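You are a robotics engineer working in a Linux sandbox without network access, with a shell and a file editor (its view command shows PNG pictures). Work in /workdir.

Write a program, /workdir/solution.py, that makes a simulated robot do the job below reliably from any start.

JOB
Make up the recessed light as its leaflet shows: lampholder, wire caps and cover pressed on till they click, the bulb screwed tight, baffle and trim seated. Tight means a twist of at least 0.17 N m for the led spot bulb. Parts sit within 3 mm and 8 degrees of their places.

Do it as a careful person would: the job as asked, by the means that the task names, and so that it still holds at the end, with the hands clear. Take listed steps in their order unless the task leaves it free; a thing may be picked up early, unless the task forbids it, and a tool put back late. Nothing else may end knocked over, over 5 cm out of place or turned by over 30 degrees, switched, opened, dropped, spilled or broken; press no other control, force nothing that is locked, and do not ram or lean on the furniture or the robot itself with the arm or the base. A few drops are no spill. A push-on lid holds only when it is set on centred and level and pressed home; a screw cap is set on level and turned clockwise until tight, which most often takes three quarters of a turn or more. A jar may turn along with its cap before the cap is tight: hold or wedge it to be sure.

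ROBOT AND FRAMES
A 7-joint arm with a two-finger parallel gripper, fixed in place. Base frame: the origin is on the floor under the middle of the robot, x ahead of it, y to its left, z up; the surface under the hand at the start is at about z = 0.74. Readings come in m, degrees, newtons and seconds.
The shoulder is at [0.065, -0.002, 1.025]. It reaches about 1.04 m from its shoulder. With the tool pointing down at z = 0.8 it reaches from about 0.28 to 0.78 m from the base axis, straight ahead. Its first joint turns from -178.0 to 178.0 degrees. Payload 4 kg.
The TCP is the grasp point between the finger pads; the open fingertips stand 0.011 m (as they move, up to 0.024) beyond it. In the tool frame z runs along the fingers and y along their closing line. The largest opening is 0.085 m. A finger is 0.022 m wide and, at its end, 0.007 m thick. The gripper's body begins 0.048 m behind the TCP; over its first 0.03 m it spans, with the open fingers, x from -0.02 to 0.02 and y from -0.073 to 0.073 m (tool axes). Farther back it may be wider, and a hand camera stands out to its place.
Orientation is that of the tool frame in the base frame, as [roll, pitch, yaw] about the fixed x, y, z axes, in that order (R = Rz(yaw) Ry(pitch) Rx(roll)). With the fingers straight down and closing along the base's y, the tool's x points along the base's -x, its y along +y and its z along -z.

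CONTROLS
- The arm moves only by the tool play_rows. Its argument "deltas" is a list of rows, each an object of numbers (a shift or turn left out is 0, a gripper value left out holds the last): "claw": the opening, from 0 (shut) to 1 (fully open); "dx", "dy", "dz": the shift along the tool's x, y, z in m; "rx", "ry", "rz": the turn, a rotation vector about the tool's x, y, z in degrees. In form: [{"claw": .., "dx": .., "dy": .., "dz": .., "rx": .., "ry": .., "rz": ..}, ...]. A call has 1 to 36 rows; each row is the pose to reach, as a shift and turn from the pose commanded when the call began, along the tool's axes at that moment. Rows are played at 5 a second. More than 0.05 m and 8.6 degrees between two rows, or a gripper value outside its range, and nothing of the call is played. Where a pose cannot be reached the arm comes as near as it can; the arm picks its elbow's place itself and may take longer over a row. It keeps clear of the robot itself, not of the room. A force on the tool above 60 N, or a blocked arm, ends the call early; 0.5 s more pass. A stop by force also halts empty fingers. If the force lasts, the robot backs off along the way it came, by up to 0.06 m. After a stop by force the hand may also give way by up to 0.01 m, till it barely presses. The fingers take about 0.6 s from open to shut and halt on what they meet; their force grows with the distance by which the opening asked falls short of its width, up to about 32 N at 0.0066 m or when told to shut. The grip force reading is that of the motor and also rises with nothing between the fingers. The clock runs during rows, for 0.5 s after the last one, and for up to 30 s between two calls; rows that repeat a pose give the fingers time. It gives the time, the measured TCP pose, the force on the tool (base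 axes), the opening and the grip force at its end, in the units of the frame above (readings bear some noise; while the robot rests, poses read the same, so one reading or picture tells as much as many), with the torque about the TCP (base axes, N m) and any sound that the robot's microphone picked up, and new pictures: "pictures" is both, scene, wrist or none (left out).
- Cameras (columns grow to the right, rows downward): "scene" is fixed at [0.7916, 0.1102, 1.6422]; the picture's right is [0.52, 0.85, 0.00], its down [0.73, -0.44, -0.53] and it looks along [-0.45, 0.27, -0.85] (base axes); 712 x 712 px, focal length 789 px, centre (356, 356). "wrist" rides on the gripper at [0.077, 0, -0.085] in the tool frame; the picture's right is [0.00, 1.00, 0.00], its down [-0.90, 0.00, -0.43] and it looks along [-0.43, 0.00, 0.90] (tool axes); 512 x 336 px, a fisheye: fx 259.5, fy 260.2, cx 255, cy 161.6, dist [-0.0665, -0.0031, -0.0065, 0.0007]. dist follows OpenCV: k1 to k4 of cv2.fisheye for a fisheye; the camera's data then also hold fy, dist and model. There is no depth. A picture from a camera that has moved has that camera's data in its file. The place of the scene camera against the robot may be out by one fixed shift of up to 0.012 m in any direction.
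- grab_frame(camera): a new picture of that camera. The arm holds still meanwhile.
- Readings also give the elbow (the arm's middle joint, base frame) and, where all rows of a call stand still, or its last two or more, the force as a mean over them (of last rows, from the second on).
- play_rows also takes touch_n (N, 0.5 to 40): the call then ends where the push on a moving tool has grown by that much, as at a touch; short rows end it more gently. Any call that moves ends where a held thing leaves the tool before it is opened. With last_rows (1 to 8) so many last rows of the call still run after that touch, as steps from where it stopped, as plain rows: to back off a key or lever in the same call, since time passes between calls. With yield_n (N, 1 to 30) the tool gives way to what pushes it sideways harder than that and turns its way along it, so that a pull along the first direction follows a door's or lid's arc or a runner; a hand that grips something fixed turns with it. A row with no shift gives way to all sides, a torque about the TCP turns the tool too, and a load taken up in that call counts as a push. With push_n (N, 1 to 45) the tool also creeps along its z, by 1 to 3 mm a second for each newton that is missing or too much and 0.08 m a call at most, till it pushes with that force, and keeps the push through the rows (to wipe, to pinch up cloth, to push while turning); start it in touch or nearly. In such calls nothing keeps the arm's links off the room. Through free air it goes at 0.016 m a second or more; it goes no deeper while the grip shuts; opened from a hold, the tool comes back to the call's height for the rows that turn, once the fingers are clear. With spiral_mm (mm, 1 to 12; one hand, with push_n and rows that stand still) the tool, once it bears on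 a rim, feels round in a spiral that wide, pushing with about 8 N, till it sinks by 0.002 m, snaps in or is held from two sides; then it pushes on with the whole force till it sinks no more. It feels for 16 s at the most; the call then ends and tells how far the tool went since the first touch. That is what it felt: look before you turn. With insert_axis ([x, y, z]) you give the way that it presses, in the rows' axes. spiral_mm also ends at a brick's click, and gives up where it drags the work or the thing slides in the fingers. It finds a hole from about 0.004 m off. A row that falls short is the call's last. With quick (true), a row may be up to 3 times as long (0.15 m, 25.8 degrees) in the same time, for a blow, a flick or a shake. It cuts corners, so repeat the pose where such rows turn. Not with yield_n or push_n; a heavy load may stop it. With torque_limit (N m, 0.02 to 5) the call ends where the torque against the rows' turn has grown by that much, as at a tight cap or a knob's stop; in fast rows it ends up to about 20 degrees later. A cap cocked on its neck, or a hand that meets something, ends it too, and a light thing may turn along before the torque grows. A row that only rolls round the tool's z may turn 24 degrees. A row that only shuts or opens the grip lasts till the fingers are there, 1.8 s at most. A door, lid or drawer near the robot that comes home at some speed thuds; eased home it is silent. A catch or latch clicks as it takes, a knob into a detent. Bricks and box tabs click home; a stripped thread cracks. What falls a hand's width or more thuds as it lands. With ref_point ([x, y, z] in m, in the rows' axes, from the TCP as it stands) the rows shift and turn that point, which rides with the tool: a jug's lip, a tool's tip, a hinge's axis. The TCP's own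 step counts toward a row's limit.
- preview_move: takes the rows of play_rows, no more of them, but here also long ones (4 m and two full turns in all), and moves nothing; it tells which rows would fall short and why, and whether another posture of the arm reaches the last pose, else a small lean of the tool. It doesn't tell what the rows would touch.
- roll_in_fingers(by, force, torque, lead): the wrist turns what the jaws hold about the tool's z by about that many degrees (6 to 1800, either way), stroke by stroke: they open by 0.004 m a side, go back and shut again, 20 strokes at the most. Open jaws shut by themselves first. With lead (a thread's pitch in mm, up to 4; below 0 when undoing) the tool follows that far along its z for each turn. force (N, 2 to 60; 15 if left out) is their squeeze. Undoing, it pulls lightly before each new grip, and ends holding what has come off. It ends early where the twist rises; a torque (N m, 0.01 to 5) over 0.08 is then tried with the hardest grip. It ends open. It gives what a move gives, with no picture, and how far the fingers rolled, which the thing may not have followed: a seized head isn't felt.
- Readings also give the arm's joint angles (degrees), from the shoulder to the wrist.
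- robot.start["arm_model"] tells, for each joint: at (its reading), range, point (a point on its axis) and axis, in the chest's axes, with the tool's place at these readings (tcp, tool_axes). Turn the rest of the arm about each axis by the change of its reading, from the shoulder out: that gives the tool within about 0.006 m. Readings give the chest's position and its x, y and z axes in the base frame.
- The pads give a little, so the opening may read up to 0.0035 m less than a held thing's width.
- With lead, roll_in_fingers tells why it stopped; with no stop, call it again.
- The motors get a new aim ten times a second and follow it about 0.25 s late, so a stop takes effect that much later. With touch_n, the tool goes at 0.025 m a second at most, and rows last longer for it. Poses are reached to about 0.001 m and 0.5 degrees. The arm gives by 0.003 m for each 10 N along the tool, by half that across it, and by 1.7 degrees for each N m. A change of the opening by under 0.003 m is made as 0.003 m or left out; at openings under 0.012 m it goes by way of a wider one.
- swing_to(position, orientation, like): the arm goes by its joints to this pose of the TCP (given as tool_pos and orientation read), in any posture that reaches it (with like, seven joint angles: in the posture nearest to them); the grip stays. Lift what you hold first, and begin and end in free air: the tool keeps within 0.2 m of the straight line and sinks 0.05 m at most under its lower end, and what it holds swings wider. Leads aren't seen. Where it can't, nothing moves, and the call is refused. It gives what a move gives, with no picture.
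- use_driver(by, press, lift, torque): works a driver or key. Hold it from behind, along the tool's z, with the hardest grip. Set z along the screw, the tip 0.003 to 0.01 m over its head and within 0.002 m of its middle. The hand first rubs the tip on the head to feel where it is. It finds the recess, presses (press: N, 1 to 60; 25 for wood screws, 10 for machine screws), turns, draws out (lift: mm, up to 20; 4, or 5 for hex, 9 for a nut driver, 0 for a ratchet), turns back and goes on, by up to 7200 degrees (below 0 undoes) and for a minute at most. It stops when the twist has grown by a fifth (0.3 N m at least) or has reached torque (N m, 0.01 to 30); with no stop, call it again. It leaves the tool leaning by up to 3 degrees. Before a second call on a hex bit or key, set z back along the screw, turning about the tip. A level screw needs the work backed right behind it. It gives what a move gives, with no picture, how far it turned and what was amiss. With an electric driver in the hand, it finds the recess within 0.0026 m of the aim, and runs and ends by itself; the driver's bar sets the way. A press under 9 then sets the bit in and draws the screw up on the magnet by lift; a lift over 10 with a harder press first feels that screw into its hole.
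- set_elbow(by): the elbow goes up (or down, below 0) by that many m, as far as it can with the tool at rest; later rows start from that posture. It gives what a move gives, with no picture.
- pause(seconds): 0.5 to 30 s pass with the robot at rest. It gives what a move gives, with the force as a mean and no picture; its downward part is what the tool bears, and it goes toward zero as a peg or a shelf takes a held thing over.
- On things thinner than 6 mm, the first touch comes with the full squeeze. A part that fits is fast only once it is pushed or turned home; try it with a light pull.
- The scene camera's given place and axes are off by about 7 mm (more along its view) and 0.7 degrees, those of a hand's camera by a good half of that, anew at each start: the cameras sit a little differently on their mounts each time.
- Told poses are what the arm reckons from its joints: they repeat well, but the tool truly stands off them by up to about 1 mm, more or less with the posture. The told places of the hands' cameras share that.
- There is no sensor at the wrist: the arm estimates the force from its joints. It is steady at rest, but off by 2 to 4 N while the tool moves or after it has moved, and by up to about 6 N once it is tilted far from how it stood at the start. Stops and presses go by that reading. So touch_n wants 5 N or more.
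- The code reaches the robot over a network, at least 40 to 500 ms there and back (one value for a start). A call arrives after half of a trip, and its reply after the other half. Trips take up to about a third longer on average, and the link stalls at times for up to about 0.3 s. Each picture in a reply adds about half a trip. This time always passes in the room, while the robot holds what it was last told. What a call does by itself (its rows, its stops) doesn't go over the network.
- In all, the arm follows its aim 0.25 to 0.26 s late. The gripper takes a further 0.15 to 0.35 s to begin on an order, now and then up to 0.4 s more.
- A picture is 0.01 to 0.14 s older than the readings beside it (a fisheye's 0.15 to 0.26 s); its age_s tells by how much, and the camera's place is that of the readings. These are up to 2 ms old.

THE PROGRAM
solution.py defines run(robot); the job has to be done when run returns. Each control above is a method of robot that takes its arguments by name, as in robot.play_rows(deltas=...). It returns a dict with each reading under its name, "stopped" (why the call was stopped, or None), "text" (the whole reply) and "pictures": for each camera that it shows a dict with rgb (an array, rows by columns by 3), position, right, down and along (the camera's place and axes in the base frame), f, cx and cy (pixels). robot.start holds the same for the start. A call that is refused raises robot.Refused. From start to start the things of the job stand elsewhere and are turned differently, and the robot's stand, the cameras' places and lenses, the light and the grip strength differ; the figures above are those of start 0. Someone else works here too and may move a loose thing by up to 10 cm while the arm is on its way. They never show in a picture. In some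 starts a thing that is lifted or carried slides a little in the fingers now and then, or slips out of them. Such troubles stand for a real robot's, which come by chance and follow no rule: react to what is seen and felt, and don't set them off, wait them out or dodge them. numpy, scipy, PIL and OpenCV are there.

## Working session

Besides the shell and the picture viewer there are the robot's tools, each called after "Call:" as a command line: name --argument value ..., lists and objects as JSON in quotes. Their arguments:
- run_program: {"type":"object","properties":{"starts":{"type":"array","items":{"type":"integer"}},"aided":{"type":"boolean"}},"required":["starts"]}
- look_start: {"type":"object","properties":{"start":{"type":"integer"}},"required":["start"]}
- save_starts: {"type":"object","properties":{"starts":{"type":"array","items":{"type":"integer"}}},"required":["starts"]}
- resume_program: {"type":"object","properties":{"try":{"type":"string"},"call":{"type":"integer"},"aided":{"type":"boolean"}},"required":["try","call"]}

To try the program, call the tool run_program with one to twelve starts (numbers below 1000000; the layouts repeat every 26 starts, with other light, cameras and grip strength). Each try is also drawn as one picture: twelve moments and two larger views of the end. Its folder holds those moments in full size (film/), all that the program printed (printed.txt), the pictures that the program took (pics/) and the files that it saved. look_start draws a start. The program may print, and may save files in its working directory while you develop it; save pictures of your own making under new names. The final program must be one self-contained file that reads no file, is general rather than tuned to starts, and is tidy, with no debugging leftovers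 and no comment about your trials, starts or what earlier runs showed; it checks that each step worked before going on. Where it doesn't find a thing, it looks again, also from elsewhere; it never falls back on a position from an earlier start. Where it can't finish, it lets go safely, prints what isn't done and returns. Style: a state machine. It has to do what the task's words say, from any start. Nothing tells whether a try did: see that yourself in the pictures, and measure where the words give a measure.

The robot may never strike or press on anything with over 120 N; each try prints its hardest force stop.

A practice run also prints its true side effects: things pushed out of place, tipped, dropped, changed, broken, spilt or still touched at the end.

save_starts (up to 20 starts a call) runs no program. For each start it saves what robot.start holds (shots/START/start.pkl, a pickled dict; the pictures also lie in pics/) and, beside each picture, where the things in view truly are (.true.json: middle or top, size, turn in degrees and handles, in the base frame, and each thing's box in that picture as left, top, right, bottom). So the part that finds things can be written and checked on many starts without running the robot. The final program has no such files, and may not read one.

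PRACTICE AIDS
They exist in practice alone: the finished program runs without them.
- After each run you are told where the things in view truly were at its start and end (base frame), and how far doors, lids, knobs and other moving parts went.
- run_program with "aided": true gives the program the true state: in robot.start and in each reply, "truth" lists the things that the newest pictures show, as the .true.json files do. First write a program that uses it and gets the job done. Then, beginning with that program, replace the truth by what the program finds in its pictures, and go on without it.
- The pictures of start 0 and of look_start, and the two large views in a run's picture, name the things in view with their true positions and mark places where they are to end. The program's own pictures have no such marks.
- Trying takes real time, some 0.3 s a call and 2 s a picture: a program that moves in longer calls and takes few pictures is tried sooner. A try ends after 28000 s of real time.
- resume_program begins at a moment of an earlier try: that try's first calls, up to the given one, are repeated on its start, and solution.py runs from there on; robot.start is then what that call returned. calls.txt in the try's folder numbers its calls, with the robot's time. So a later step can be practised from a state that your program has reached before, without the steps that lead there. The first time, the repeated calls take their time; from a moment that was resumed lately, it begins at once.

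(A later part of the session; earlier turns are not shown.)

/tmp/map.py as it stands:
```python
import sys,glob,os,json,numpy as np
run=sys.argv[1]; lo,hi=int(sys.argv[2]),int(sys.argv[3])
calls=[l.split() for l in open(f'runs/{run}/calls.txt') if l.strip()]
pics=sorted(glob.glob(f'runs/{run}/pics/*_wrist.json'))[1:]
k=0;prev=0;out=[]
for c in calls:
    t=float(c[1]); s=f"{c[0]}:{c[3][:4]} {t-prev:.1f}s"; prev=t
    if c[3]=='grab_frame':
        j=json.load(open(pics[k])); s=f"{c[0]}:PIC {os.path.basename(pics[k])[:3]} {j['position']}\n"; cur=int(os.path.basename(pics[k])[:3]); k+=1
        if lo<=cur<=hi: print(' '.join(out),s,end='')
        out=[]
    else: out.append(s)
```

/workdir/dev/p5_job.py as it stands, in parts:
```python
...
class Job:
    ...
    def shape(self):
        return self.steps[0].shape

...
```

```bash
cd /workdir && python3 - <<'E'
import cv2,numpy as np
r=[]
for n in (312,337,339,346,365,373):
    im=cv2.imread(f'runs/064_start2011/pics/{n:03d}_wrist.png');im=cv2.resize(im,None,fx=1.2,fy=1.2,interpolation=cv2.INTER_CUBIC)
    cv2.putText(im,str(n),(2,18),0,0.6,(0,255,0),2);r.append(im)
cv2.imwrite('/tmp/d.png',np.vstack([np.hstack(r[:3]),np.hstack(r[3:])]))
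E
sed -n '/    def fingers_on(self/,/    def survey(self)/p' solution.py; sed -n '/    def push(self/,/^    def [a-oq-z]/p' solution.py; sed -n '/    def examine(self)/,/    def measure(self)/p' solution.py
```

```text
    def fingers_on(self, point, width=0.0, **options):
        """Sets the fingertips on the part at a point; gives how much higher they met it."""
        arm = self.arm
        tool = self.planner.pressing(point, width, self.bench.solids(self.thing), **options)
        if tool is None:
            raise Fault("the fingers can't get at the " + self.shape.name)
        arm.travel(hover(tool))
        arm.set_opening(width)
        if arm.lower(tool.shifted(UP * 0.008), 0.005, 8) < 0.003:
            arm.line(tool.shifted(-UP * 0.004), 0.0012, touch_n=6)
            arm.push(8, 4)
        return arm.pose.p[2] - tool.p[2]

    def lift_hand(self):
        self.arm.go(hover(self.arm.pose), 0.01)

    # ---- finding the way about

    def survey(self):
    def push(self, force, rows=6, **options):
        """Pushes straight down with a force."""
        return self.note(self.robot.play_rows(deltas=[{}] * rows, push_n=force,
                                              insert_axis=(-UP @ self.pose.R).tolist(), **options))

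    def body(self):
    def examine(self):
        """Looks from three sides for a part that has fallen or sits amiss, however and on whatever it rests."""
        if not self.spots or len(self.bench.loose(self.shape)) >= self.bench.left(self.shape):
            return "locate"
        arm, shape, spot, views = self.arm, self.shape, at_height(self.spots.pop(0), TABLE + 0.035), []
        arm.set_opening(FULL_OPEN)
        side = bearing(spot - arm.kin.foot)
        for slant in (0 * UP, 0.4 * heading(side + 60), 0.4 * heading(side - 60)):
            if self.go_to_view(spot, 0.19 + shape.radius, along=slant - UP, unlike=[view.eye.p for view in views]):
                views.append(arm.look())
        if len(views) < 2:
            return "examine"
        taken = [thing.middle for thing in self.bench.things if thing.shape is shape]
        found = find_anywhere(shape, views, spot, self.home, self.bench.housing, taken)
        if found.quality < {BAFFLE: 0.38, COVER: 0.45, TRIM: 0.45}.get(shape, 0.6):
            return "examine"
        self.thing, self.spots = Thing(self.shape, found.pose, found.quality, views[0]), []
        self.bench.things.append(self.thing)
        self.update_solids()
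        return "measure"

    def locate(self):
        """Takes a close look at the part that is to go in next."""
        if self.done and self.arm.clicks < self.clicks:
            return "go_back"
        parts = self.bench.loose(self.shape)
        if not parts:
            return "search"
        if self.thing not in parts:
            costs = [self.planner.snags(part) + np.linalg.norm(part.middle - self.arm.pose.p) for part in parts]
            self.thing = parts[np.argmin(costs)]
        self.arm.set_opening(FULL_OPEN)
        thing = self.thing
        thing.view = None
        if self.view_thing():
            view = self.observe()
            there = fit(self.shape, thing.pose, [view], reaches=(10, 6, 3, 2))
            if thing.view is None and there.quality > 0.8:
                thing.pose, thing.view = there.pose, view
        return "measure" if thing.view and thing in self.bench.things else self.lose_thing()

    def measure(self):
```

View /tmp/d.png

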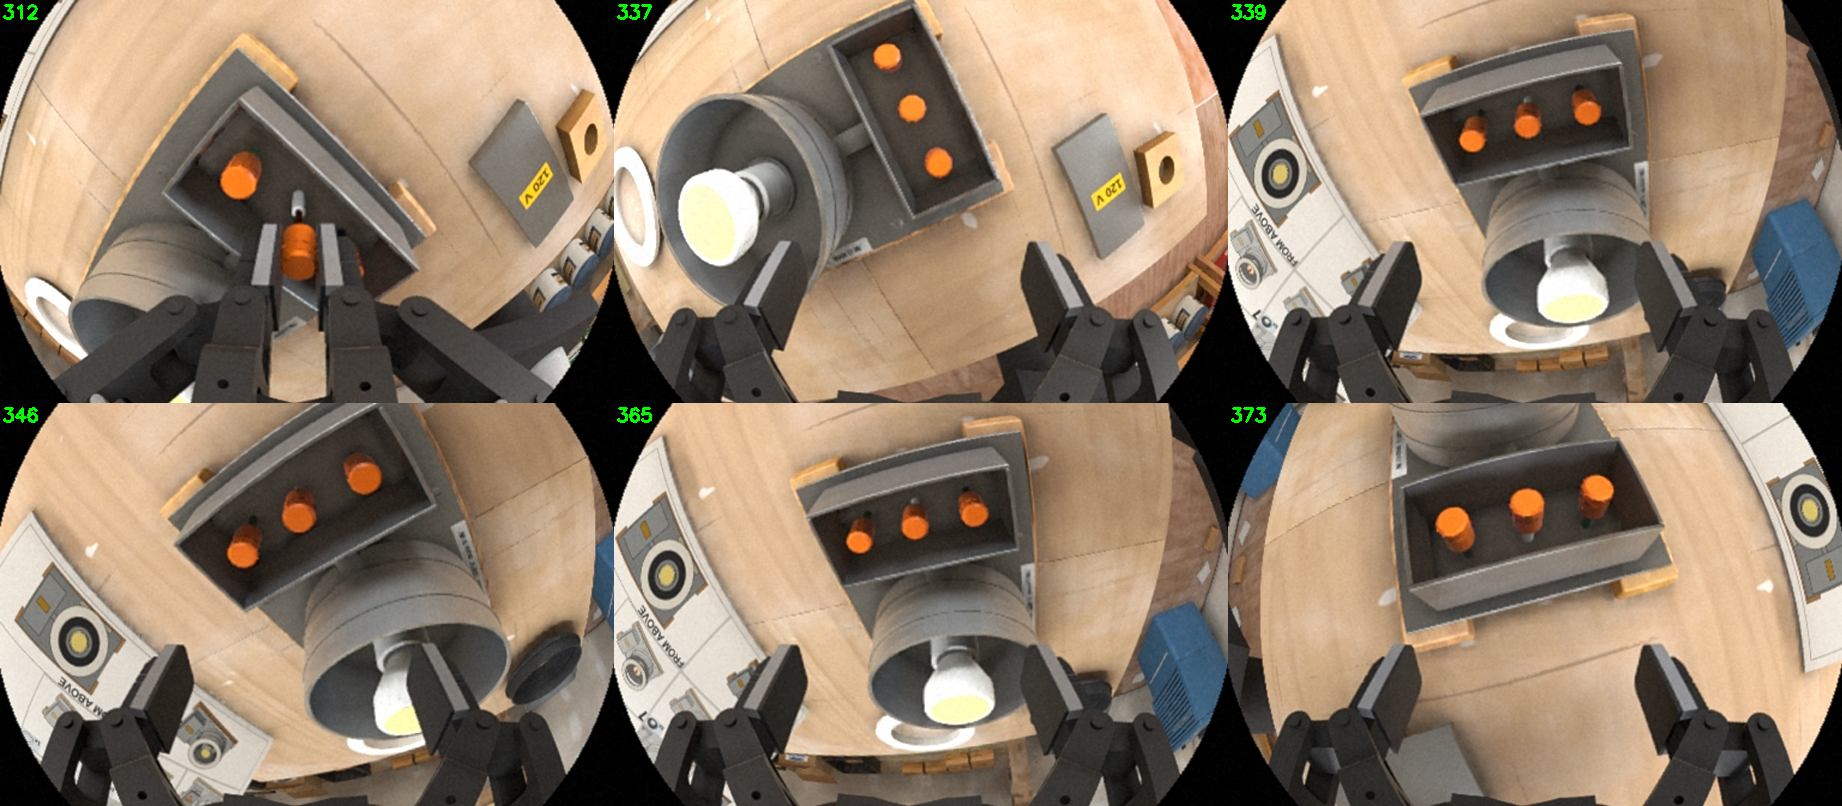

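```bash
cd /workdir && cat > solution.py <<'E'
def run(robot):
    print(robot.start["text"])
    r = robot.play_rows(deltas=[{}], pictures="both")
    print(r["text"])
    for t in r.get("truth", []) or []:
        if "cap" in str(t): print(t)
E
echo ok
```

```text
ok
```

Call:
resume_program --try "064_start2011" --call 291 --aided true

```text
start 2011: the program ran to its end; ended at 730 s after 1 calls; force stops 0; side effects: cl cap0 is still touched; picture: runs/067_start2011/film.png
truly, at the start (base frame, m): light baffle middle [0.081, 0.595, 0.758], turned 157.0 degrees; light trim ring middle [0.232, 0.762, 0.749], turned -43.0 degrees; porcelain lampholder middle [0.552, 0.228, 0.759], turned -16.0 degrees; led spot bulb middle [0.186, 0.513, 0.76], turned 121.0 degrees; push-on wire cap middle [0.266, 0.348, 0.747], turned -165.0 degrees; push-on wire cap middle [0.539, 0.461, 0.747], turned 28.0 degrees; splice cover middle [0.425, 0.282, 0.745], turned 143.0 degrees
truly, at the end (base frame, m): light baffle middle [0.081, 0.595, 0.758], turned 157.0 degrees; light trim ring middle [0.232, 0.762, 0.749], turned -43.0 degrees; porcelain lampholder middle [0.339, 0.537, 0.781], turned 45.0 degrees; led spot bulb middle [0.339, 0.537, 0.812], turned -98.0 degrees; push-on wire cap middle [0.423, 0.455, 0.789], turned 146.0 degrees; push-on wire cap middle [0.446, 0.477, 0.79], turned -46.0 degrees; push-on wire cap middle [0.4, 0.431, 0.79], turned -49.0 degrees; splice cover middle [0.425, 0.282, 0.745], turned 143.0 degrees; recessed light leaflet middle [0.608, 0.711, 0.873], turned -52.0 degrees
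t: 729.5
tool_pos: [0.4234, 0.4561, 0.8221]
orientation: [-179.7, -0.4, 0.1]
force: [-9.9, -11.4, 45.2]
mean force: [-9.78, -11.16, 44.76]
torque: [-0.6, 0.17, -0.09]
grip_width: 0.0
grip_force: 19.2
joint angles: [45.6, 49.8, -11.3, 73.4, 10.3, 57.4, -58.3]
elbow: [0.288, 0.225, 1.297]
joints allow a turn about the tool's z of: [160.0, -270.0]
chest position: [-0.0008, -0.0009, 1.0247]
chest axes: [[1.0, 0.0, 0.0009], [0.0, 1.0, 0.001], [-0.0009, -0.001, 1.0]]
t: 730.3
tool_pos: [0.4234, 0.4561, 0.8221]
orientation: [-179.7, -0.4, 0.1]
force: [-9.8, -11.2, 44.9]
mean force: [-10.0, -11.46, 45.72]
torque: [-0.59, 0.16, -0.09]
grip_width: 0.0
grip_force: 18.7
joint angles: [45.6, 49.8, -11.3, 73.4, 10.3, 57.4, -58.3]
elbow: [0.288, 0.225, 1.297]
joints allow a turn about the tool's z of: [160.0, -270.0]
chest position: [-0.0008, -0.0009, 1.0247]
chest axes: [[1.0, 0.0, 0.0009], [0.0, 1.0, 0.001], [-0.0009, -0.001, 1.0]]
{'name': 'push-on wire cap', 'centre': [0.423, 0.455, 0.789], 'size': [0.014, 0.014, 0.019], 'yaw': 146.0, 'tilt': 8, 'foot_top_z': [0.778, 0.8]}
{'name': 'push-on wire cap', 'centre': [0.446, 0.477, 0.79], 'size': [0.014, 0.014, 0.019], 'yaw': -46.0, 'tilt': 0, 'foot_top_z': [0.78, 0.799]}
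{'name': 'push-on wire cap', 'centre': [0.4, 0.431, 0.79], 'size': [0.014, 0.014, 0.019], 'yaw': -49.0, 'tilt': 0, 'foot_top_z': [0.78, 0.799]}
```

Call:
resume_program --try "064_start2011" --call 340 --aided true

```text
start 2011: the program ran to its end; ended at 853 s after 1 calls; force stops 0; side effects: cl cap0 is still touched; picture: runs/068_start2011/film.png
truly, at the start (base frame, m): light baffle middle [0.081, 0.595, 0.758], turned 157.0 degrees; light trim ring middle [0.232, 0.762, 0.749], turned -43.0 degrees; porcelain lampholder middle [0.552, 0.228, 0.759], turned -16.0 degrees; led spot bulb middle [0.186, 0.513, 0.76], turned 121.0 degrees; push-on wire cap middle [0.266, 0.348, 0.747], turned -165.0 degrees; push-on wire cap middle [0.539, 0.461, 0.747], turned 28.0 degrees; splice cover middle [0.425, 0.282, 0.745], turned 143.0 degrees
truly, at the end (base frame, m): light baffle middle [0.081, 0.595, 0.758], turned 157.0 degrees; light trim ring middle [0.232, 0.762, 0.749], turned -43.0 degrees; porcelain lampholder middle [0.339, 0.537, 0.781], turned 45.0 degrees; led spot bulb middle [0.339, 0.537, 0.812], turned -98.0 degrees; push-on wire cap middle [0.423, 0.454, 0.789], turned 146.0 degrees; push-on wire cap middle [0.446, 0.477, 0.79], turned -46.0 degrees; push-on wire cap middle [0.4, 0.431, 0.79], turned -49.0 degrees; splice cover middle [0.425, 0.282, 0.745], turned 143.0 degrees; recessed light leaflet middle [0.608, 0.711, 0.873], turned -52.0 degrees
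t: 852.5
tool_pos: [0.4234, 0.4555, 0.8224]
orientation: [179.8, 0.3, -165.0]
force: [-4.4, -4.9, 25.2]
mean force: [-4.46, -4.87, 24.6]
torque: [-0.57, 0.02, 0.0]
grip_width: 0.0
grip_force: 19.2
joint angles: [49.6, 49.0, -3.3, 73.7, 3.0, 57.0, 141.6]
elbow: [0.27, 0.238, 1.301]
joints allow a turn about the tool's z of: [360.0, -70.0]
chest position: [-0.0004, -0.0005, 1.025]
chest axes: [[1.0, 0.0, 0.0005], [0.0, 1.0, 0.0005], [-0.0005, -0.0005, 1.0]]
heard: snap
t: 853.3
tool_pos: [0.4234, 0.4555, 0.8224]
orientation: [179.8, 0.3, -165.0]
force: [-4.4, -4.9, 25.1]
mean force: [-4.46, -4.89, 25.18]
torque: [-0.57, 0.01, 0.01]
grip_width: 0.0
grip_force: 19.6
joint angles: [49.6, 49.0, -3.3, 73.7, 3.0, 57.0, 141.6]
elbow: [0.27, 0.238, 1.301]
joints allow a turn about the tool's z of: [360.0, -70.0]
chest position: [-0.0004, -0.0005, 1.025]
chest axes: [[1.0, 0.0, 0.0005], [0.0, 1.0, 0.0005], [-0.0005, -0.0005, 1.0]]
{'name': 'push-on wire cap', 'centre': [0.423, 0.454, 0.789], 'size': [0.014, 0.014, 0.019], 'yaw': 146.0, 'tilt': 4, 'foot_top_z': [0.779, 0.799]}
{'name': 'push-on wire cap', 'centre': [0.446, 0.477, 0.79], 'size': [0.014, 0.014, 0.019], 'yaw': -46.0, 'tilt': 0, 'foot_top_z': [0.78, 0.799]}
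{'name': 'push-on wire cap', 'centre': [0.4, 0.431, 0.79], 'size': [0.014, 0.014, 0.019], 'yaw': -49.0, 'tilt': 0, 'foot_top_z': [0.78, 0.799]}
```

```bash
cd /workdir && cp solution.py /tmp/probe.py && cp dev/final_064.py solution.py && md5sum solution.py
```

```text
cb4aa885fc7677d6026d9e50879a7ab0  solution.py
```

```bash
cd /workdir && sed -n '/^class Arm/,/    def body(self)/p' solution.py
```

```text
class Arm:
    """Moves the tool, keeping the hand, the arm and what it holds clear of the known solids."""

    def __init__(self, robot):
        self.robot = robot
        self.kin = Kinematics(robot.start)
        self.mount = np.zeros(6)
        self.solids = []
        self.load = NOTHING
        self.clicks = 0
        self.failed = []
        self.note(robot.start)

    def note(self, reply):
        self.reply = reply
        self.clicks += ("snap" in reply["text"]) - ("pop" in reply["text"])
        self.pose = Pose(np.array(reply["tool_pos"]),
                         Rotation.from_euler("xyz", reply["orientation"], degrees=True).as_matrix())
        self.joints = np.array(reply["joint angles"])
        self.width = reply["grip_width"]
        return reply

    def look(self):
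        reply = self.robot.grab_frame(camera="wrist")
        return View(reply["pictures"]["wrist"], self.pose, self.width, self.mount)

    def set_opening(self, width):
        return self.note(self.robot.play_rows(deltas=[{"claw": float(np.clip(width / FULL_OPEN, 0, 1))}]))

    def follow(self, way, step=0.025, **options):
        """Goes through the poses in turn, `step` m a row at the most, unless something stops it."""
        stations = []
        for a, b in zip([self.pose] + way, way):
            distance, angle = a.apart(b)
            stations += between(a, b, 2 + int(max(distance / step, angle / 7.5) * 0.999))[1:]
        for first in range(0, len(stations), 35):
            relative = [self.pose.inverse() @ pose for pose in stations[first:first + 35]]
            changes = [np.r_[pose.p, Rotation.from_matrix(pose.R).as_rotvec(degrees=True)] for pose in relative]
            rows = [dict(zip(("dx", "dy", "dz", "rx", "ry", "rz"), change.tolist())) for change in changes]
            if self.note(self.robot.play_rows(deltas=rows + rows[-1:], **options))["stopped"]:
                break
        return self.reply["stopped"]

    def line(self, goal, step=0.025, **options):
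        """Goes straight to the goal; gives what stopped it. A part that was let go of is no reason to stop."""
        stopped = self.follow([goal], step, **options)
        if stopped and "left the tool" in stopped and not len(self.load):
            return self.follow([goal], step, **options)
        return stopped

    def go(self, goal, step=0.025):
        """A straight move through free air, which has to arrive."""
        for _ in range(3):
            if self.line(goal, step):
                raise Fault("a move was stopped: " + self.reply["stopped"])
            distance, angle = self.pose.apart(goal)
            if distance < 0.004 and angle < 2:
                return
        raise Fault("a pose was out of reach")

    def lower(self, goal, step=0.002, touch=6.0):
        """Goes toward the goal until something is in the way; gives the distance that is left."""
        for _ in range(4):
            before = self.pose.apart(goal)[0]
            stopped = self.line(goal, step, touch_n=touch)
            left = self.pose.apart(goal)[0]
            if stopped and "force" not in stopped:
                raise Fault("a move was stopped: " + stopped)
            if not stopped or before - left < 0.001 or left < 0.002:
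                break
        return left

    def push(self, force, rows=6, **options):
        """Pushes straight down with a force."""
        return self.note(self.robot.play_rows(deltas=[{}] * rows, push_n=force,
                                              insert_axis=(-UP @ self.pose.R).tolist(), **options))

    def body(self):
```

```bash
cd /workdir && cat > /tmp/probe_t.py <<'E'
import numpy as np
from scipy.spatial.transform import Rotation
K = __K__
def run(robot):
    r = robot.start
    def show(tag, r):
        p = robot.grab_frame(camera="scene")
        caps = [(t["centre"], t["tilt"]) for t in p.get("truth", []) if "cap" in t["name"]]
        print(tag, r["tool_pos"], r["force"], r["torque"], "snap" in r["text"], caps[:1])
    show("start", r)
    for force in (20, 25, 30, 35, 40, 45):
        R = Rotation.from_euler("xyz", r["orientation"], degrees=True).as_matrix()
        shift = (K * np.array(r["force"]) * [1, 1, 0]) @ R
        row = dict(zip(("dx", "dy", "dz"), shift.tolist()))
        r = robot.play_rows(deltas=[row] * 10, push_n=force, insert_axis=(np.array([0, 0, -1.0]) @ R).tolist())
        show(force, r)
        if "snap" in r["text"]:
            break
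E
sed 's/__K__/0.0/' /tmp/probe_t.py > solution.py
```

```text
(no output)
```

Call:
resume_program --try "064_start2011" --call 285 --aided true

```text
start 2011: the program ran to its end; ended at 720 s after 5 calls; force stops 0; side effects: cl cap0 is still touched; picture: runs/069_start2011/film.png
truly, at the start (base frame, m): light baffle middle [0.081, 0.595, 0.758], turned 157.0 degrees; light trim ring middle [0.232, 0.762, 0.749], turned -43.0 degrees; porcelain lampholder middle [0.552, 0.228, 0.759], turned -16.0 degrees; led spot bulb middle [0.186, 0.513, 0.76], turned 121.0 degrees; push-on wire cap middle [0.266, 0.348, 0.747], turned -165.0 degrees; push-on wire cap middle [0.539, 0.461, 0.747], turned 28.0 degrees; splice cover middle [0.425, 0.282, 0.745], turned 143.0 degrees
truly, at the end (base frame, m): light baffle middle [0.081, 0.595, 0.758], turned 157.0 degrees; light trim ring middle [0.232, 0.762, 0.749], turned -43.0 degrees; porcelain lampholder middle [0.339, 0.537, 0.781], turned 45.0 degrees; led spot bulb middle [0.339, 0.537, 0.812], turned -98.0 degrees; push-on wire cap middle [0.424, 0.454, 0.789], turned 146.0 degrees; push-on wire cap middle [0.446, 0.477, 0.79], turned -46.0 degrees; push-on wire cap middle [0.4, 0.431, 0.79], turned -49.0 degrees; splice cover middle [0.425, 0.282, 0.745], turned 143.0 degrees; recessed light leaflet middle [0.608, 0.711, 0.873], turned -52.0 degrees
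start [0.4231, 0.4547, 0.8241] [-1.8, -1.4, 8.8] [-0.27, -0.06, -0.06] False [([0.423, 0.455, 0.791], 1)]
20 [0.4233, 0.4556, 0.8234] [-4.3, -3.4, 19.5] [-0.35, 0.04, -0.06] False [([0.423, 0.455, 0.79], 7)]
25 [0.4231, 0.4566, 0.8217] [-5.2, -3.8, 24.9] [-0.36, -0.11, -0.05] True [([0.424, 0.454, 0.789], 3)]
```

```bash
cd /workdir && sed 's/__K__/0.00015/' /tmp/probe_t.py > solution.py
```

```text
(no output)
```

Call:
resume_program --try "064_start2011" --call 285 --aided true

```text
start 2011: the program ran to its end; ended at 731 s after 13 calls; force stops 0; side effects: cl cap0 is still touched; picture: runs/070_start2011/film.png
truly, at the start (base frame, m): light baffle middle [0.081, 0.595, 0.758], turned 157.0 degrees; light trim ring middle [0.232, 0.762, 0.749], turned -43.0 degrees; porcelain lampholder middle [0.552, 0.228, 0.759], turned -16.0 degrees; led spot bulb middle [0.186, 0.513, 0.76], turned 121.0 degrees; push-on wire cap middle [0.266, 0.348, 0.747], turned -165.0 degrees; push-on wire cap middle [0.539, 0.461, 0.747], turned 28.0 degrees; splice cover middle [0.425, 0.282, 0.745], turned 143.0 degrees
truly, at the end (base frame, m): light baffle middle [0.081, 0.595, 0.758], turned 157.0 degrees; light trim ring middle [0.232, 0.762, 0.749], turned -43.0 degrees; porcelain lampholder middle [0.339, 0.537, 0.781], turned 45.0 degrees; led spot bulb middle [0.339, 0.537, 0.812], turned -98.0 degrees; push-on wire cap middle [0.423, 0.455, 0.789], turned 145.0 degrees; push-on wire cap middle [0.446, 0.477, 0.79], turned -46.0 degrees; push-on wire cap middle [0.4, 0.431, 0.79], turned -49.0 degrees; splice cover middle [0.425, 0.282, 0.745], turned 143.0 degrees; recessed light leaflet middle [0.608, 0.711, 0.873], turned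 -52.0 degrees
start [0.4231, 0.4547, 0.8241] [-1.8, -1.4, 8.8] [-0.27, -0.06, -0.06] False [([0.423, 0.455, 0.791], 1)]
20 [0.4231, 0.4554, 0.8234] [-3.6, -3.5, 20.6] [-0.37, 0.03, -0.05] False [([0.423, 0.455, 0.79], 6)]
25 [0.4232, 0.456, 0.8225] [-3.6, -3.1, 24.2] [-0.35, 0.01, -0.02] False [([0.423, 0.454, 0.789], 8)]
30 [0.4232, 0.4561, 0.8224] [-4.7, -4.5, 28.9] [-0.4, 0.05, -0.01] False [([0.423, 0.455, 0.789], 8)]
35 [0.4231, 0.456, 0.8223] [-4.6, -5.3, 34.5] [-0.45, 0.07, -0.01] False [([0.423, 0.455, 0.789], 8)]
40 [0.423, 0.4559, 0.8222] [-4.9, -5.0, 40.0] [-0.49, 0.06, -0.01] False [([0.423, 0.455, 0.789], 8)]
45 [0.4229, 0.4558, 0.8221] [-5.2, -5.1, 45.7] [-0.5, 0.06, -0.01] False [([0.423, 0.455, 0.789], 8)]
```

```bash
cd /workdir && cp dev/final_064.py solution.py && md5sum solution.py
```

```text
cb4aa885fc7677d6026d9e50879a7ab0  solution.py
```

```bash
cd /workdir && cat > /tmp/probe_t.py <<'E'
import numpy as np
from scipy.spatial.transform import Rotation
RAD = __K__
def run(robot):
    r = robot.start
    def show(tag, r):
        p = robot.grab_frame(camera="scene")
        caps = [(t["centre"], t["tilt"]) for t in p.get("truth", []) if "cap" in t["name"]]
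        print(tag, r["tool_pos"], r["force"], r["torque"], "snap" in r["text"], r["stopped"], caps[:1])
    show("start", r)
    for force in (30, 35, 40, 45):
        R = Rotation.from_euler("xyz", r["orientation"], degrees=True).as_matrix()
        a = np.radians(np.arange(0, 361, 30))
        way = [RAD * np.array([np.cos(t), np.sin(t), 0]) for t in a] + [np.zeros(3)] * 3
        rows = [dict(zip(("dx", "dy", "dz"), (s @ R).tolist())) for s in way]
        r = robot.play_rows(deltas=rows, push_n=force, insert_axis=(np.array([0, 0, -1.0]) @ R).tolist())
        show(force, r)
        if "snap" in r["text"]:
            break
    R = Rotation.from_euler("xyz", r["orientation"], degrees=True).as_matrix()
    r = robot.play_rows(deltas=[dict(zip(("dx", "dy", "dz"), (np.array([0, 0, h]) @ R).tolist())) for h in (.01, .02, .04, .06, .08)])
    show("lifted", r)
E
sed 's/__K__/0.002/' /tmp/probe_t.py > solution.py
```

```text
(no output)
```

Call:
resume_program --try "064_start2011" --call 287 --aided true

```text
start 2011: the program ran to its end; ended at 737 s after 11 calls; force stops 0; side effects: none; picture: runs/071_start2011/film.png
truly, at the start (base frame, m): light baffle middle [0.081, 0.595, 0.758], turned 157.0 degrees; light trim ring middle [0.232, 0.762, 0.749], turned -43.0 degrees; porcelain lampholder middle [0.552, 0.228, 0.759], turned -16.0 degrees; led spot bulb middle [0.186, 0.513, 0.76], turned 121.0 degrees; push-on wire cap middle [0.266, 0.348, 0.747], turned -165.0 degrees; push-on wire cap middle [0.539, 0.461, 0.747], turned 28.0 degrees; splice cover middle [0.425, 0.282, 0.745], turned 143.0 degrees
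truly, at the end (base frame, m): light baffle middle [0.081, 0.595, 0.758], turned 157.0 degrees; light trim ring middle [0.232, 0.762, 0.749], turned -43.0 degrees; porcelain lampholder middle [0.339, 0.537, 0.781], turned 45.0 degrees; led spot bulb middle [0.339, 0.537, 0.812], turned -98.0 degrees; push-on wire cap middle [0.423, 0.454, 0.789], turned 145.0 degrees; push-on wire cap middle [0.446, 0.477, 0.79], turned -46.0 degrees; push-on wire cap middle [0.4, 0.431, 0.79], turned -49.0 degrees; splice cover middle [0.425, 0.282, 0.745], turned 143.0 degrees; recessed light leaflet middle [0.608, 0.711, 0.873], turned -52.0 degrees
start [0.4235, 0.4561, 0.8223] [-5.3, -5.1, 25.2] [-0.42, 0.0, -0.08] False None [([0.423, 0.455, 0.789], 8)]
30 [0.4235, 0.4561, 0.8223] [-6.6, -6.4, 29.9] [-0.5, 0.1, -0.11] False None [([0.423, 0.455, 0.789], 8)]
35 [0.4234, 0.4561, 0.8222] [-7.7, -7.1, 34.5] [-0.71, 0.13, -0.1] False None [([0.423, 0.455, 0.789], 8)]
40 [0.4234, 0.4561, 0.8221] [-8.8, -8.4, 39.1] [-0.74, 0.14, -0.15] False None [([0.423, 0.455, 0.789], 8)]
45 [0.4234, 0.4562, 0.8221] [-10.2, -10.4, 44.8] [-0.78, 0.23, -0.13] False None [([0.423, 0.455, 0.789], 8)]
lifted [0.4233, 0.4553, 0.8718] [-0.6, 0.7, -1.0] [-0.11, -0.21, -0.05] False None [([0.423, 0.454, 0.789], 0)]
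```

Call:
resume_program --try "064_start2011" --call 312 --aided true

```text
start 2011: the program ran to its end; ended at 805 s after 11 calls; force stops 0; side effects: none; picture: runs/072_start2011/film.png
truly, at the start (base frame, m): light baffle middle [0.081, 0.595, 0.758], turned 157.0 degrees; light trim ring middle [0.232, 0.762, 0.749], turned -43.0 degrees; porcelain lampholder middle [0.552, 0.228, 0.759], turned -16.0 degrees; led spot bulb middle [0.186, 0.513, 0.76], turned 121.0 degrees; push-on wire cap middle [0.266, 0.348, 0.747], turned -165.0 degrees; push-on wire cap middle [0.539, 0.461, 0.747], turned 28.0 degrees; splice cover middle [0.425, 0.282, 0.745], turned 143.0 degrees
truly, at the end (base frame, m): light baffle middle [0.081, 0.595, 0.758], turned 157.0 degrees; light trim ring middle [0.232, 0.762, 0.749], turned -43.0 degrees; porcelain lampholder middle [0.339, 0.537, 0.781], turned 45.0 degrees; led spot bulb middle [0.339, 0.537, 0.812], turned -98.0 degrees; push-on wire cap middle [0.423, 0.454, 0.789], turned 145.0 degrees; push-on wire cap middle [0.446, 0.477, 0.79], turned -46.0 degrees; push-on wire cap middle [0.4, 0.431, 0.79], turned -49.0 degrees; splice cover middle [0.425, 0.282, 0.745], turned 143.0 degrees; recessed light leaflet middle [0.608, 0.711, 0.873], turned -52.0 degrees
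start [0.4242, 0.4553, 0.8224] [-6.0, -7.3, 25.2] [-0.25, -0.09, -0.01] False None [([0.423, 0.454, 0.789], 8)]
30 [0.4243, 0.4552, 0.8223] [-7.4, -9.0, 29.8] [-0.25, -0.06, -0.03] False None [([0.423, 0.454, 0.789], 8)]
35 [0.4242, 0.4552, 0.8223] [-7.5, -9.6, 34.1] [-0.27, -0.06, -0.03] False None [([0.423, 0.454, 0.789], 8)]
40 [0.4243, 0.4551, 0.8222] [-9.3, -11.4, 40.4] [-0.34, -0.05, -0.01] False None [([0.423, 0.454, 0.789], 8)]
45 [0.4244, 0.4551, 0.8221] [-10.3, -12.6, 44.8] [-0.39, 0.03, -0.05] False None [([0.423, 0.454, 0.789], 8)]
lifted [0.4231, 0.4542, 0.8719] [-0.3, 0.6, -1.7] [-0.01, -0.12, 0.06] False None [([0.423, 0.454, 0.789], 0)]
```

```bash
cd /workdir && cp dev/final_064.py solution.py && md5sum solution.py
```

```text
cb4aa885fc7677d6026d9e50879a7ab0  solution.py
```

```bash
cd /workdir && grep -n "MOST_FAULTS" solution.py; sed -n '/    def run(self)/,/    def shape/p' solution.py; echo; echo "debug runs with 'did not click':"; grep -c "did not click" runs/*/printed.txt | grep -v ":0"; echo; echo "debug runs total:"; grep -l "press" runs/*/printed.txt | wc -l; sed -n '/    def pressing(self/,/^    def [a-oq-z]\|^class /p' solution.py; sed -n '/    def measure(self)/,/    def plan(self)/p' solution.py
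python3 - <<'E'
import glob
for d in sorted(glob.glob('/workdir/runs/064_*')):
    c=[l.split() for l in open(d+'/calls.txt')];t=[float(x[1]) for x in c];dt=[b-a for a,b in zip(t,t[1:])]
    runs=[];n=0
    for i,x in enumerate(dt):
        if 2.5<=x<=3.25 and c[i+1][3]=='play_rows': n+=1
        else:
            if n>=4: runs.append((i-n+2,n))
            n=0
    print(d[-4:],runs)
E
```

```text
1583:MOST_FAULTS, MOST_PICKS, MOST_MISSES = 8, 16, 8
1606:                if self.faults > MOST_FAULTS + 3:
1608:                state = "recover" if self.faults <= MOST_FAULTS else "give_up"
1646:            self.faults = max(self.faults, MOST_FAULTS)
2104:            if self.faults <= MOST_FAULTS + 1:
    def run(self):
        """Goes from state to state. A fault, a refused call or a fit without a solution leads to `recover`."""
        state = "survey"
        while state:
            try:
                state = getattr(self, state)()
            except (Fault, self.robot.Refused, ValueError) as fault:
                self.trouble = str(fault)
                self.faults += 1
                if self.faults > MOST_FAULTS + 3:
                    return self.report()
                state = "recover" if self.faults <= MOST_FAULTS else "give_up"

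    # ---- helpers

    @property
    def shape(self):

debug runs with 'did not click':
runs/023_start23/printed.txt:1
runs/023_start24/printed.txt:1
runs/023_start9/printed.txt:1
runs/033_start27/printed.txt:1
runs/037_start107/printed.txt:1
runs/045_start174/printed.txt:2

debug runs total:
7
    def pressing(self, point, width, solids, slants=(0,), shift=None):
        """The easiest tool pose with the fingertips on a point, which can go on by a shift if one is given; or None."""
        tools = [Pose(point - R[:, 2] * fingertip(width) + UP * 0.011 * abs(R[2, 0]), R)
                 for R in (tool_down(yaw, slant) for yaw in range(0, 360, 15) for slant in slants)]
        costs, _, postures = self.strain(tools, width, (0.0,), solids)
        costs += [0.5 * angle_between(tool.axis, -UP) for tool in tools]
        costs += 0.05 * np.abs(postures - self.arm.joints).max(1)
        if shift is not None:
            onward, _, ends = self.strain([tool.shifted(shift) for tool in tools], width, (0.0,), solids)
            costs += np.where(np.abs(ends - postures).max(1) < 45, onward, np.inf)
        return tools[np.argmin(costs)] if np.isfinite(costs.min()) else None

    def slide(self, thing):
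    def measure(self):
        """Adds slanted views, to see whether the part lies flat and which way round it is."""
        thing, shape = self.thing, self.shape
        views, pose, sense = [thing.view], thing.pose, 0.0
        for end in (1, -1):
            on_its_side = abs(pose.axis[2]) < 0.7
            aside = pose.axis if on_its_side else heading(bearing(self.arm.kin.foot - pose.p) + 45)
            if self.view_thing(-UP - end * unit(at_height(aside, 0)) * (1.0 if on_its_side else 0.6)):
                views.append(self.arm.look())
            guesses = [pose.turned(turn(UP * yaw), thing.middle) for yaw in ((0, 90) if shape is HOLDER else (0,))]
            flat = best_fit(shape, guesses, views)
            leaning = fit(shape, flat.pose, views, LEANING, reaches=(12, 8, 5, 3, 2))
            pose, thing.quality = leaning if leaning.quality > flat.quality + 0.12 * (shape is not BULB) else flat
            sense = sum(SENSES[shape](view, pose) for view in views) if shape in SENSES else 1.0
            if thing.quality > 0.75 and abs(sense) > 0.1 and (shape is not CAP or not on_its_side):
                break
        thing.pose = pose if sense >= 0 else reversed_ends(shape, pose)
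        self.update_solids()
        half_hidden = shape in (BAFFLE, TRIM) and thing.middle[2] > TABLE + 0.045
        if thing.quality < (0.3 if half_hidden else 0.5):
            return self.lose_thing()
        return self.steps[0].finish if self.is_home(thing.pose) else "plan"

    # ---- moving a part

    def plan(self):
2000 []
2001 []
2002 []
2003 []
2004 []
2005 []
2006 []
2007 []
2008 []
2009 []
2010 []
2011 [(286, 6), (311, 6)]
```

```bash
cd /workdir && for f in runs/023_start23 runs/033_start27 runs/037_start107 runs/045_start174; do echo "== $f"; grep -n -B2 -A4 "did not click" $f/printed.txt | cut -c1-150 | head -24; tail -n1 $f/printed.txt | cut -c1-100; done; python3 - <<'E'
import glob
ds=sorted(glob.glob('/workdir/runs/05[0-3]_*')+glob.glob('/workdir/runs/04[5-9]_*'))
print(len(ds))
for d in ds:
    c=[l.split() for l in open(d+'/calls.txt') if l.strip()]
    try: t=[float(x[1]) for x in c]
    except Exception: continue
    dt=[b-a for a,b in zip(t,t[1:])]
    runs=[];n=0
    for i,x in enumerate(dt):
        if 2.5<=x<=3.25 and c[i+1][3]=='play_rows': n+=1
        else:
            if n>=4: runs.append((i-n+2,n))
            n=0
    if runs: print(d[14:],runs)
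E
```

```text
== runs/023_start23
1-bulb/insert t156: spiral 7.1569
2:cover/press t867: FAULT the cover did not click home
3-cover/locate t871: not where it was 0.8385 [0.5189 0.1207 0.799 ] true-est [5.1 0.3 4. ] tilt 5/0.0 dyaw -90
4-cover/locate t892: not where it was 0.6857 [0.548  0.1442 0.7655] true-est [-24.  -23.2  37.5] tilt 5/0.0 dyaw 92
5-cover/search t930: FAULT the cover was not found
6-cover/search t967: FAULT the cover was not found
Not done: cover, baffle, trim - the cover was not found
== runs/033_start27
1:cap/press t804: FAULT the wire cap did not click home
2-cap/examine t818: examined 0.9236 [ 0.1178 -0.0003  0.0503] true-est [-1.3  0.1 -1.3] tilt 0/4.3 dyaw -71
3-cover/insert t875: spiral 7.2565
4-The light is made up.
The light is made up.
== runs/037_start107
1-bulb/insert t152: spiral 8.3252
2-cap/locate t307: not where it was 1.0000 [0.3783 0.3516 0.747 ] true-est [49.7  8.4  0. ] tilt 90/90.0 dyaw -105
3:cover/press t858: FAULT the cover did not click home
4-cover/examine t872: examined 0.5833 [0.1181 0.0031 0.0629] true-est [-0.2 -0.7  0.1] tilt 5/5.4 dyaw -90
5-trim/carry t1041: FAULT the trim slipped out of the fingers
6-trim/examine t1055: examined 0.9427 [-0.1326  0.061   0.0186] true-est [ 0.5 -0.7  1.4] tilt 12/11.1 dyaw -46
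7-The light is made up.
The light is made up.
== runs/045_start174
6-cap/carry t557: FAULT a move was stopped: stopped in row 4: the held thing left the tool; the commanded pose is now the measured one
7-cap/examine t570: examined 0.9931 [ 0.3502 -0.0849  0.0093] true-est [-0.9  0.6 -0.3] tilt 180/1.0 dyaw -163
8:cap/press t888: FAULT the wire cap did not click home
9-cap/examine t907: examined 0.9583 [ 0.1184 -0.0003  0.0474] true-est [-0.7 -0.1  1.6] tilt 0/175.9 dyaw 62
10:cap/press t945: FAULT the wire cap did not click home
11-cap/examine t955: examined 0.9514 [ 0.1178 -0.0006  0.0494] true-est [-0.1 -0.3 -0.4] tilt 0/1.8 dyaw -94
12-The light is made up.
The light is made up.
70
```

```bash
cd /workdir && python3 - <<'E'
import cv2,numpy as np
def st(a,b,o):
    x,y=cv2.imread(f'/tmp/m{a}.png'),cv2.imread(f'/tmp/m{b}.png');w=min(x.shape[1],y.shape[1])
    f=lambda i:cv2.resize(i,(w,int(i.shape[0]*w/i.shape[1])))
    cv2.imwrite(o,np.vstack([f(x),np.full((10,w,3),255,np.uint8),f(y)]))
st(2001,2002,'/tmp/e1.png');st(2003,2004,'/tmp/e2.png')
E
python3 /tmp/map.py 064_start2008 350 365 | cut -c1-300; python3 /tmp/map.py 064_start2008 400 413 | cut -c1-300; md5sum solution.py
```

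```text
308:play 4.7s 309:PIC 350 [0.318, 0.3684, 0.9249]
310:play 1.5s 311:play 2.6s 312:play 1.3s 313:PIC 354 [0.3181, 0.3672, 0.8796]
314:play 7.4s 315:play 2.3s 316:play 1.8s 317:play 2.7s 318:PIC 359 [0.3208, 0.2988, 0.971]
319:play 5.3s 320:PIC 362 [0.3643, 0.2242, 0.9499]
321:swin 9.0s 322:play 1.0s 323:PIC 365 [0.2379, 0.3304, 0.9502]
353:play 1.8s 354:swin 8.6s 355:play 1.6s 356:PIC 400 [0.5374, 0.1621, 0.8904]
357:play 1.3s 358:play 2.8s 359:play 1.9s 360:PIC 404 [0.5371, 0.1624, 0.8461]
361:play 2.5s 362:play 1.7s 363:play 1.4s 364:play 1.6s 365:PIC 409 [0.469, 0.1824, 1.0287]
366:play 4.8s 367:PIC 411 [0.4504, 0.0727, 1.003]
368:play 3.1s 369:PIC 413 [0.3756, 0.2619, 0.9979]
cb4aa885fc7677d6026d9e50879a7ab0  solution.py
```

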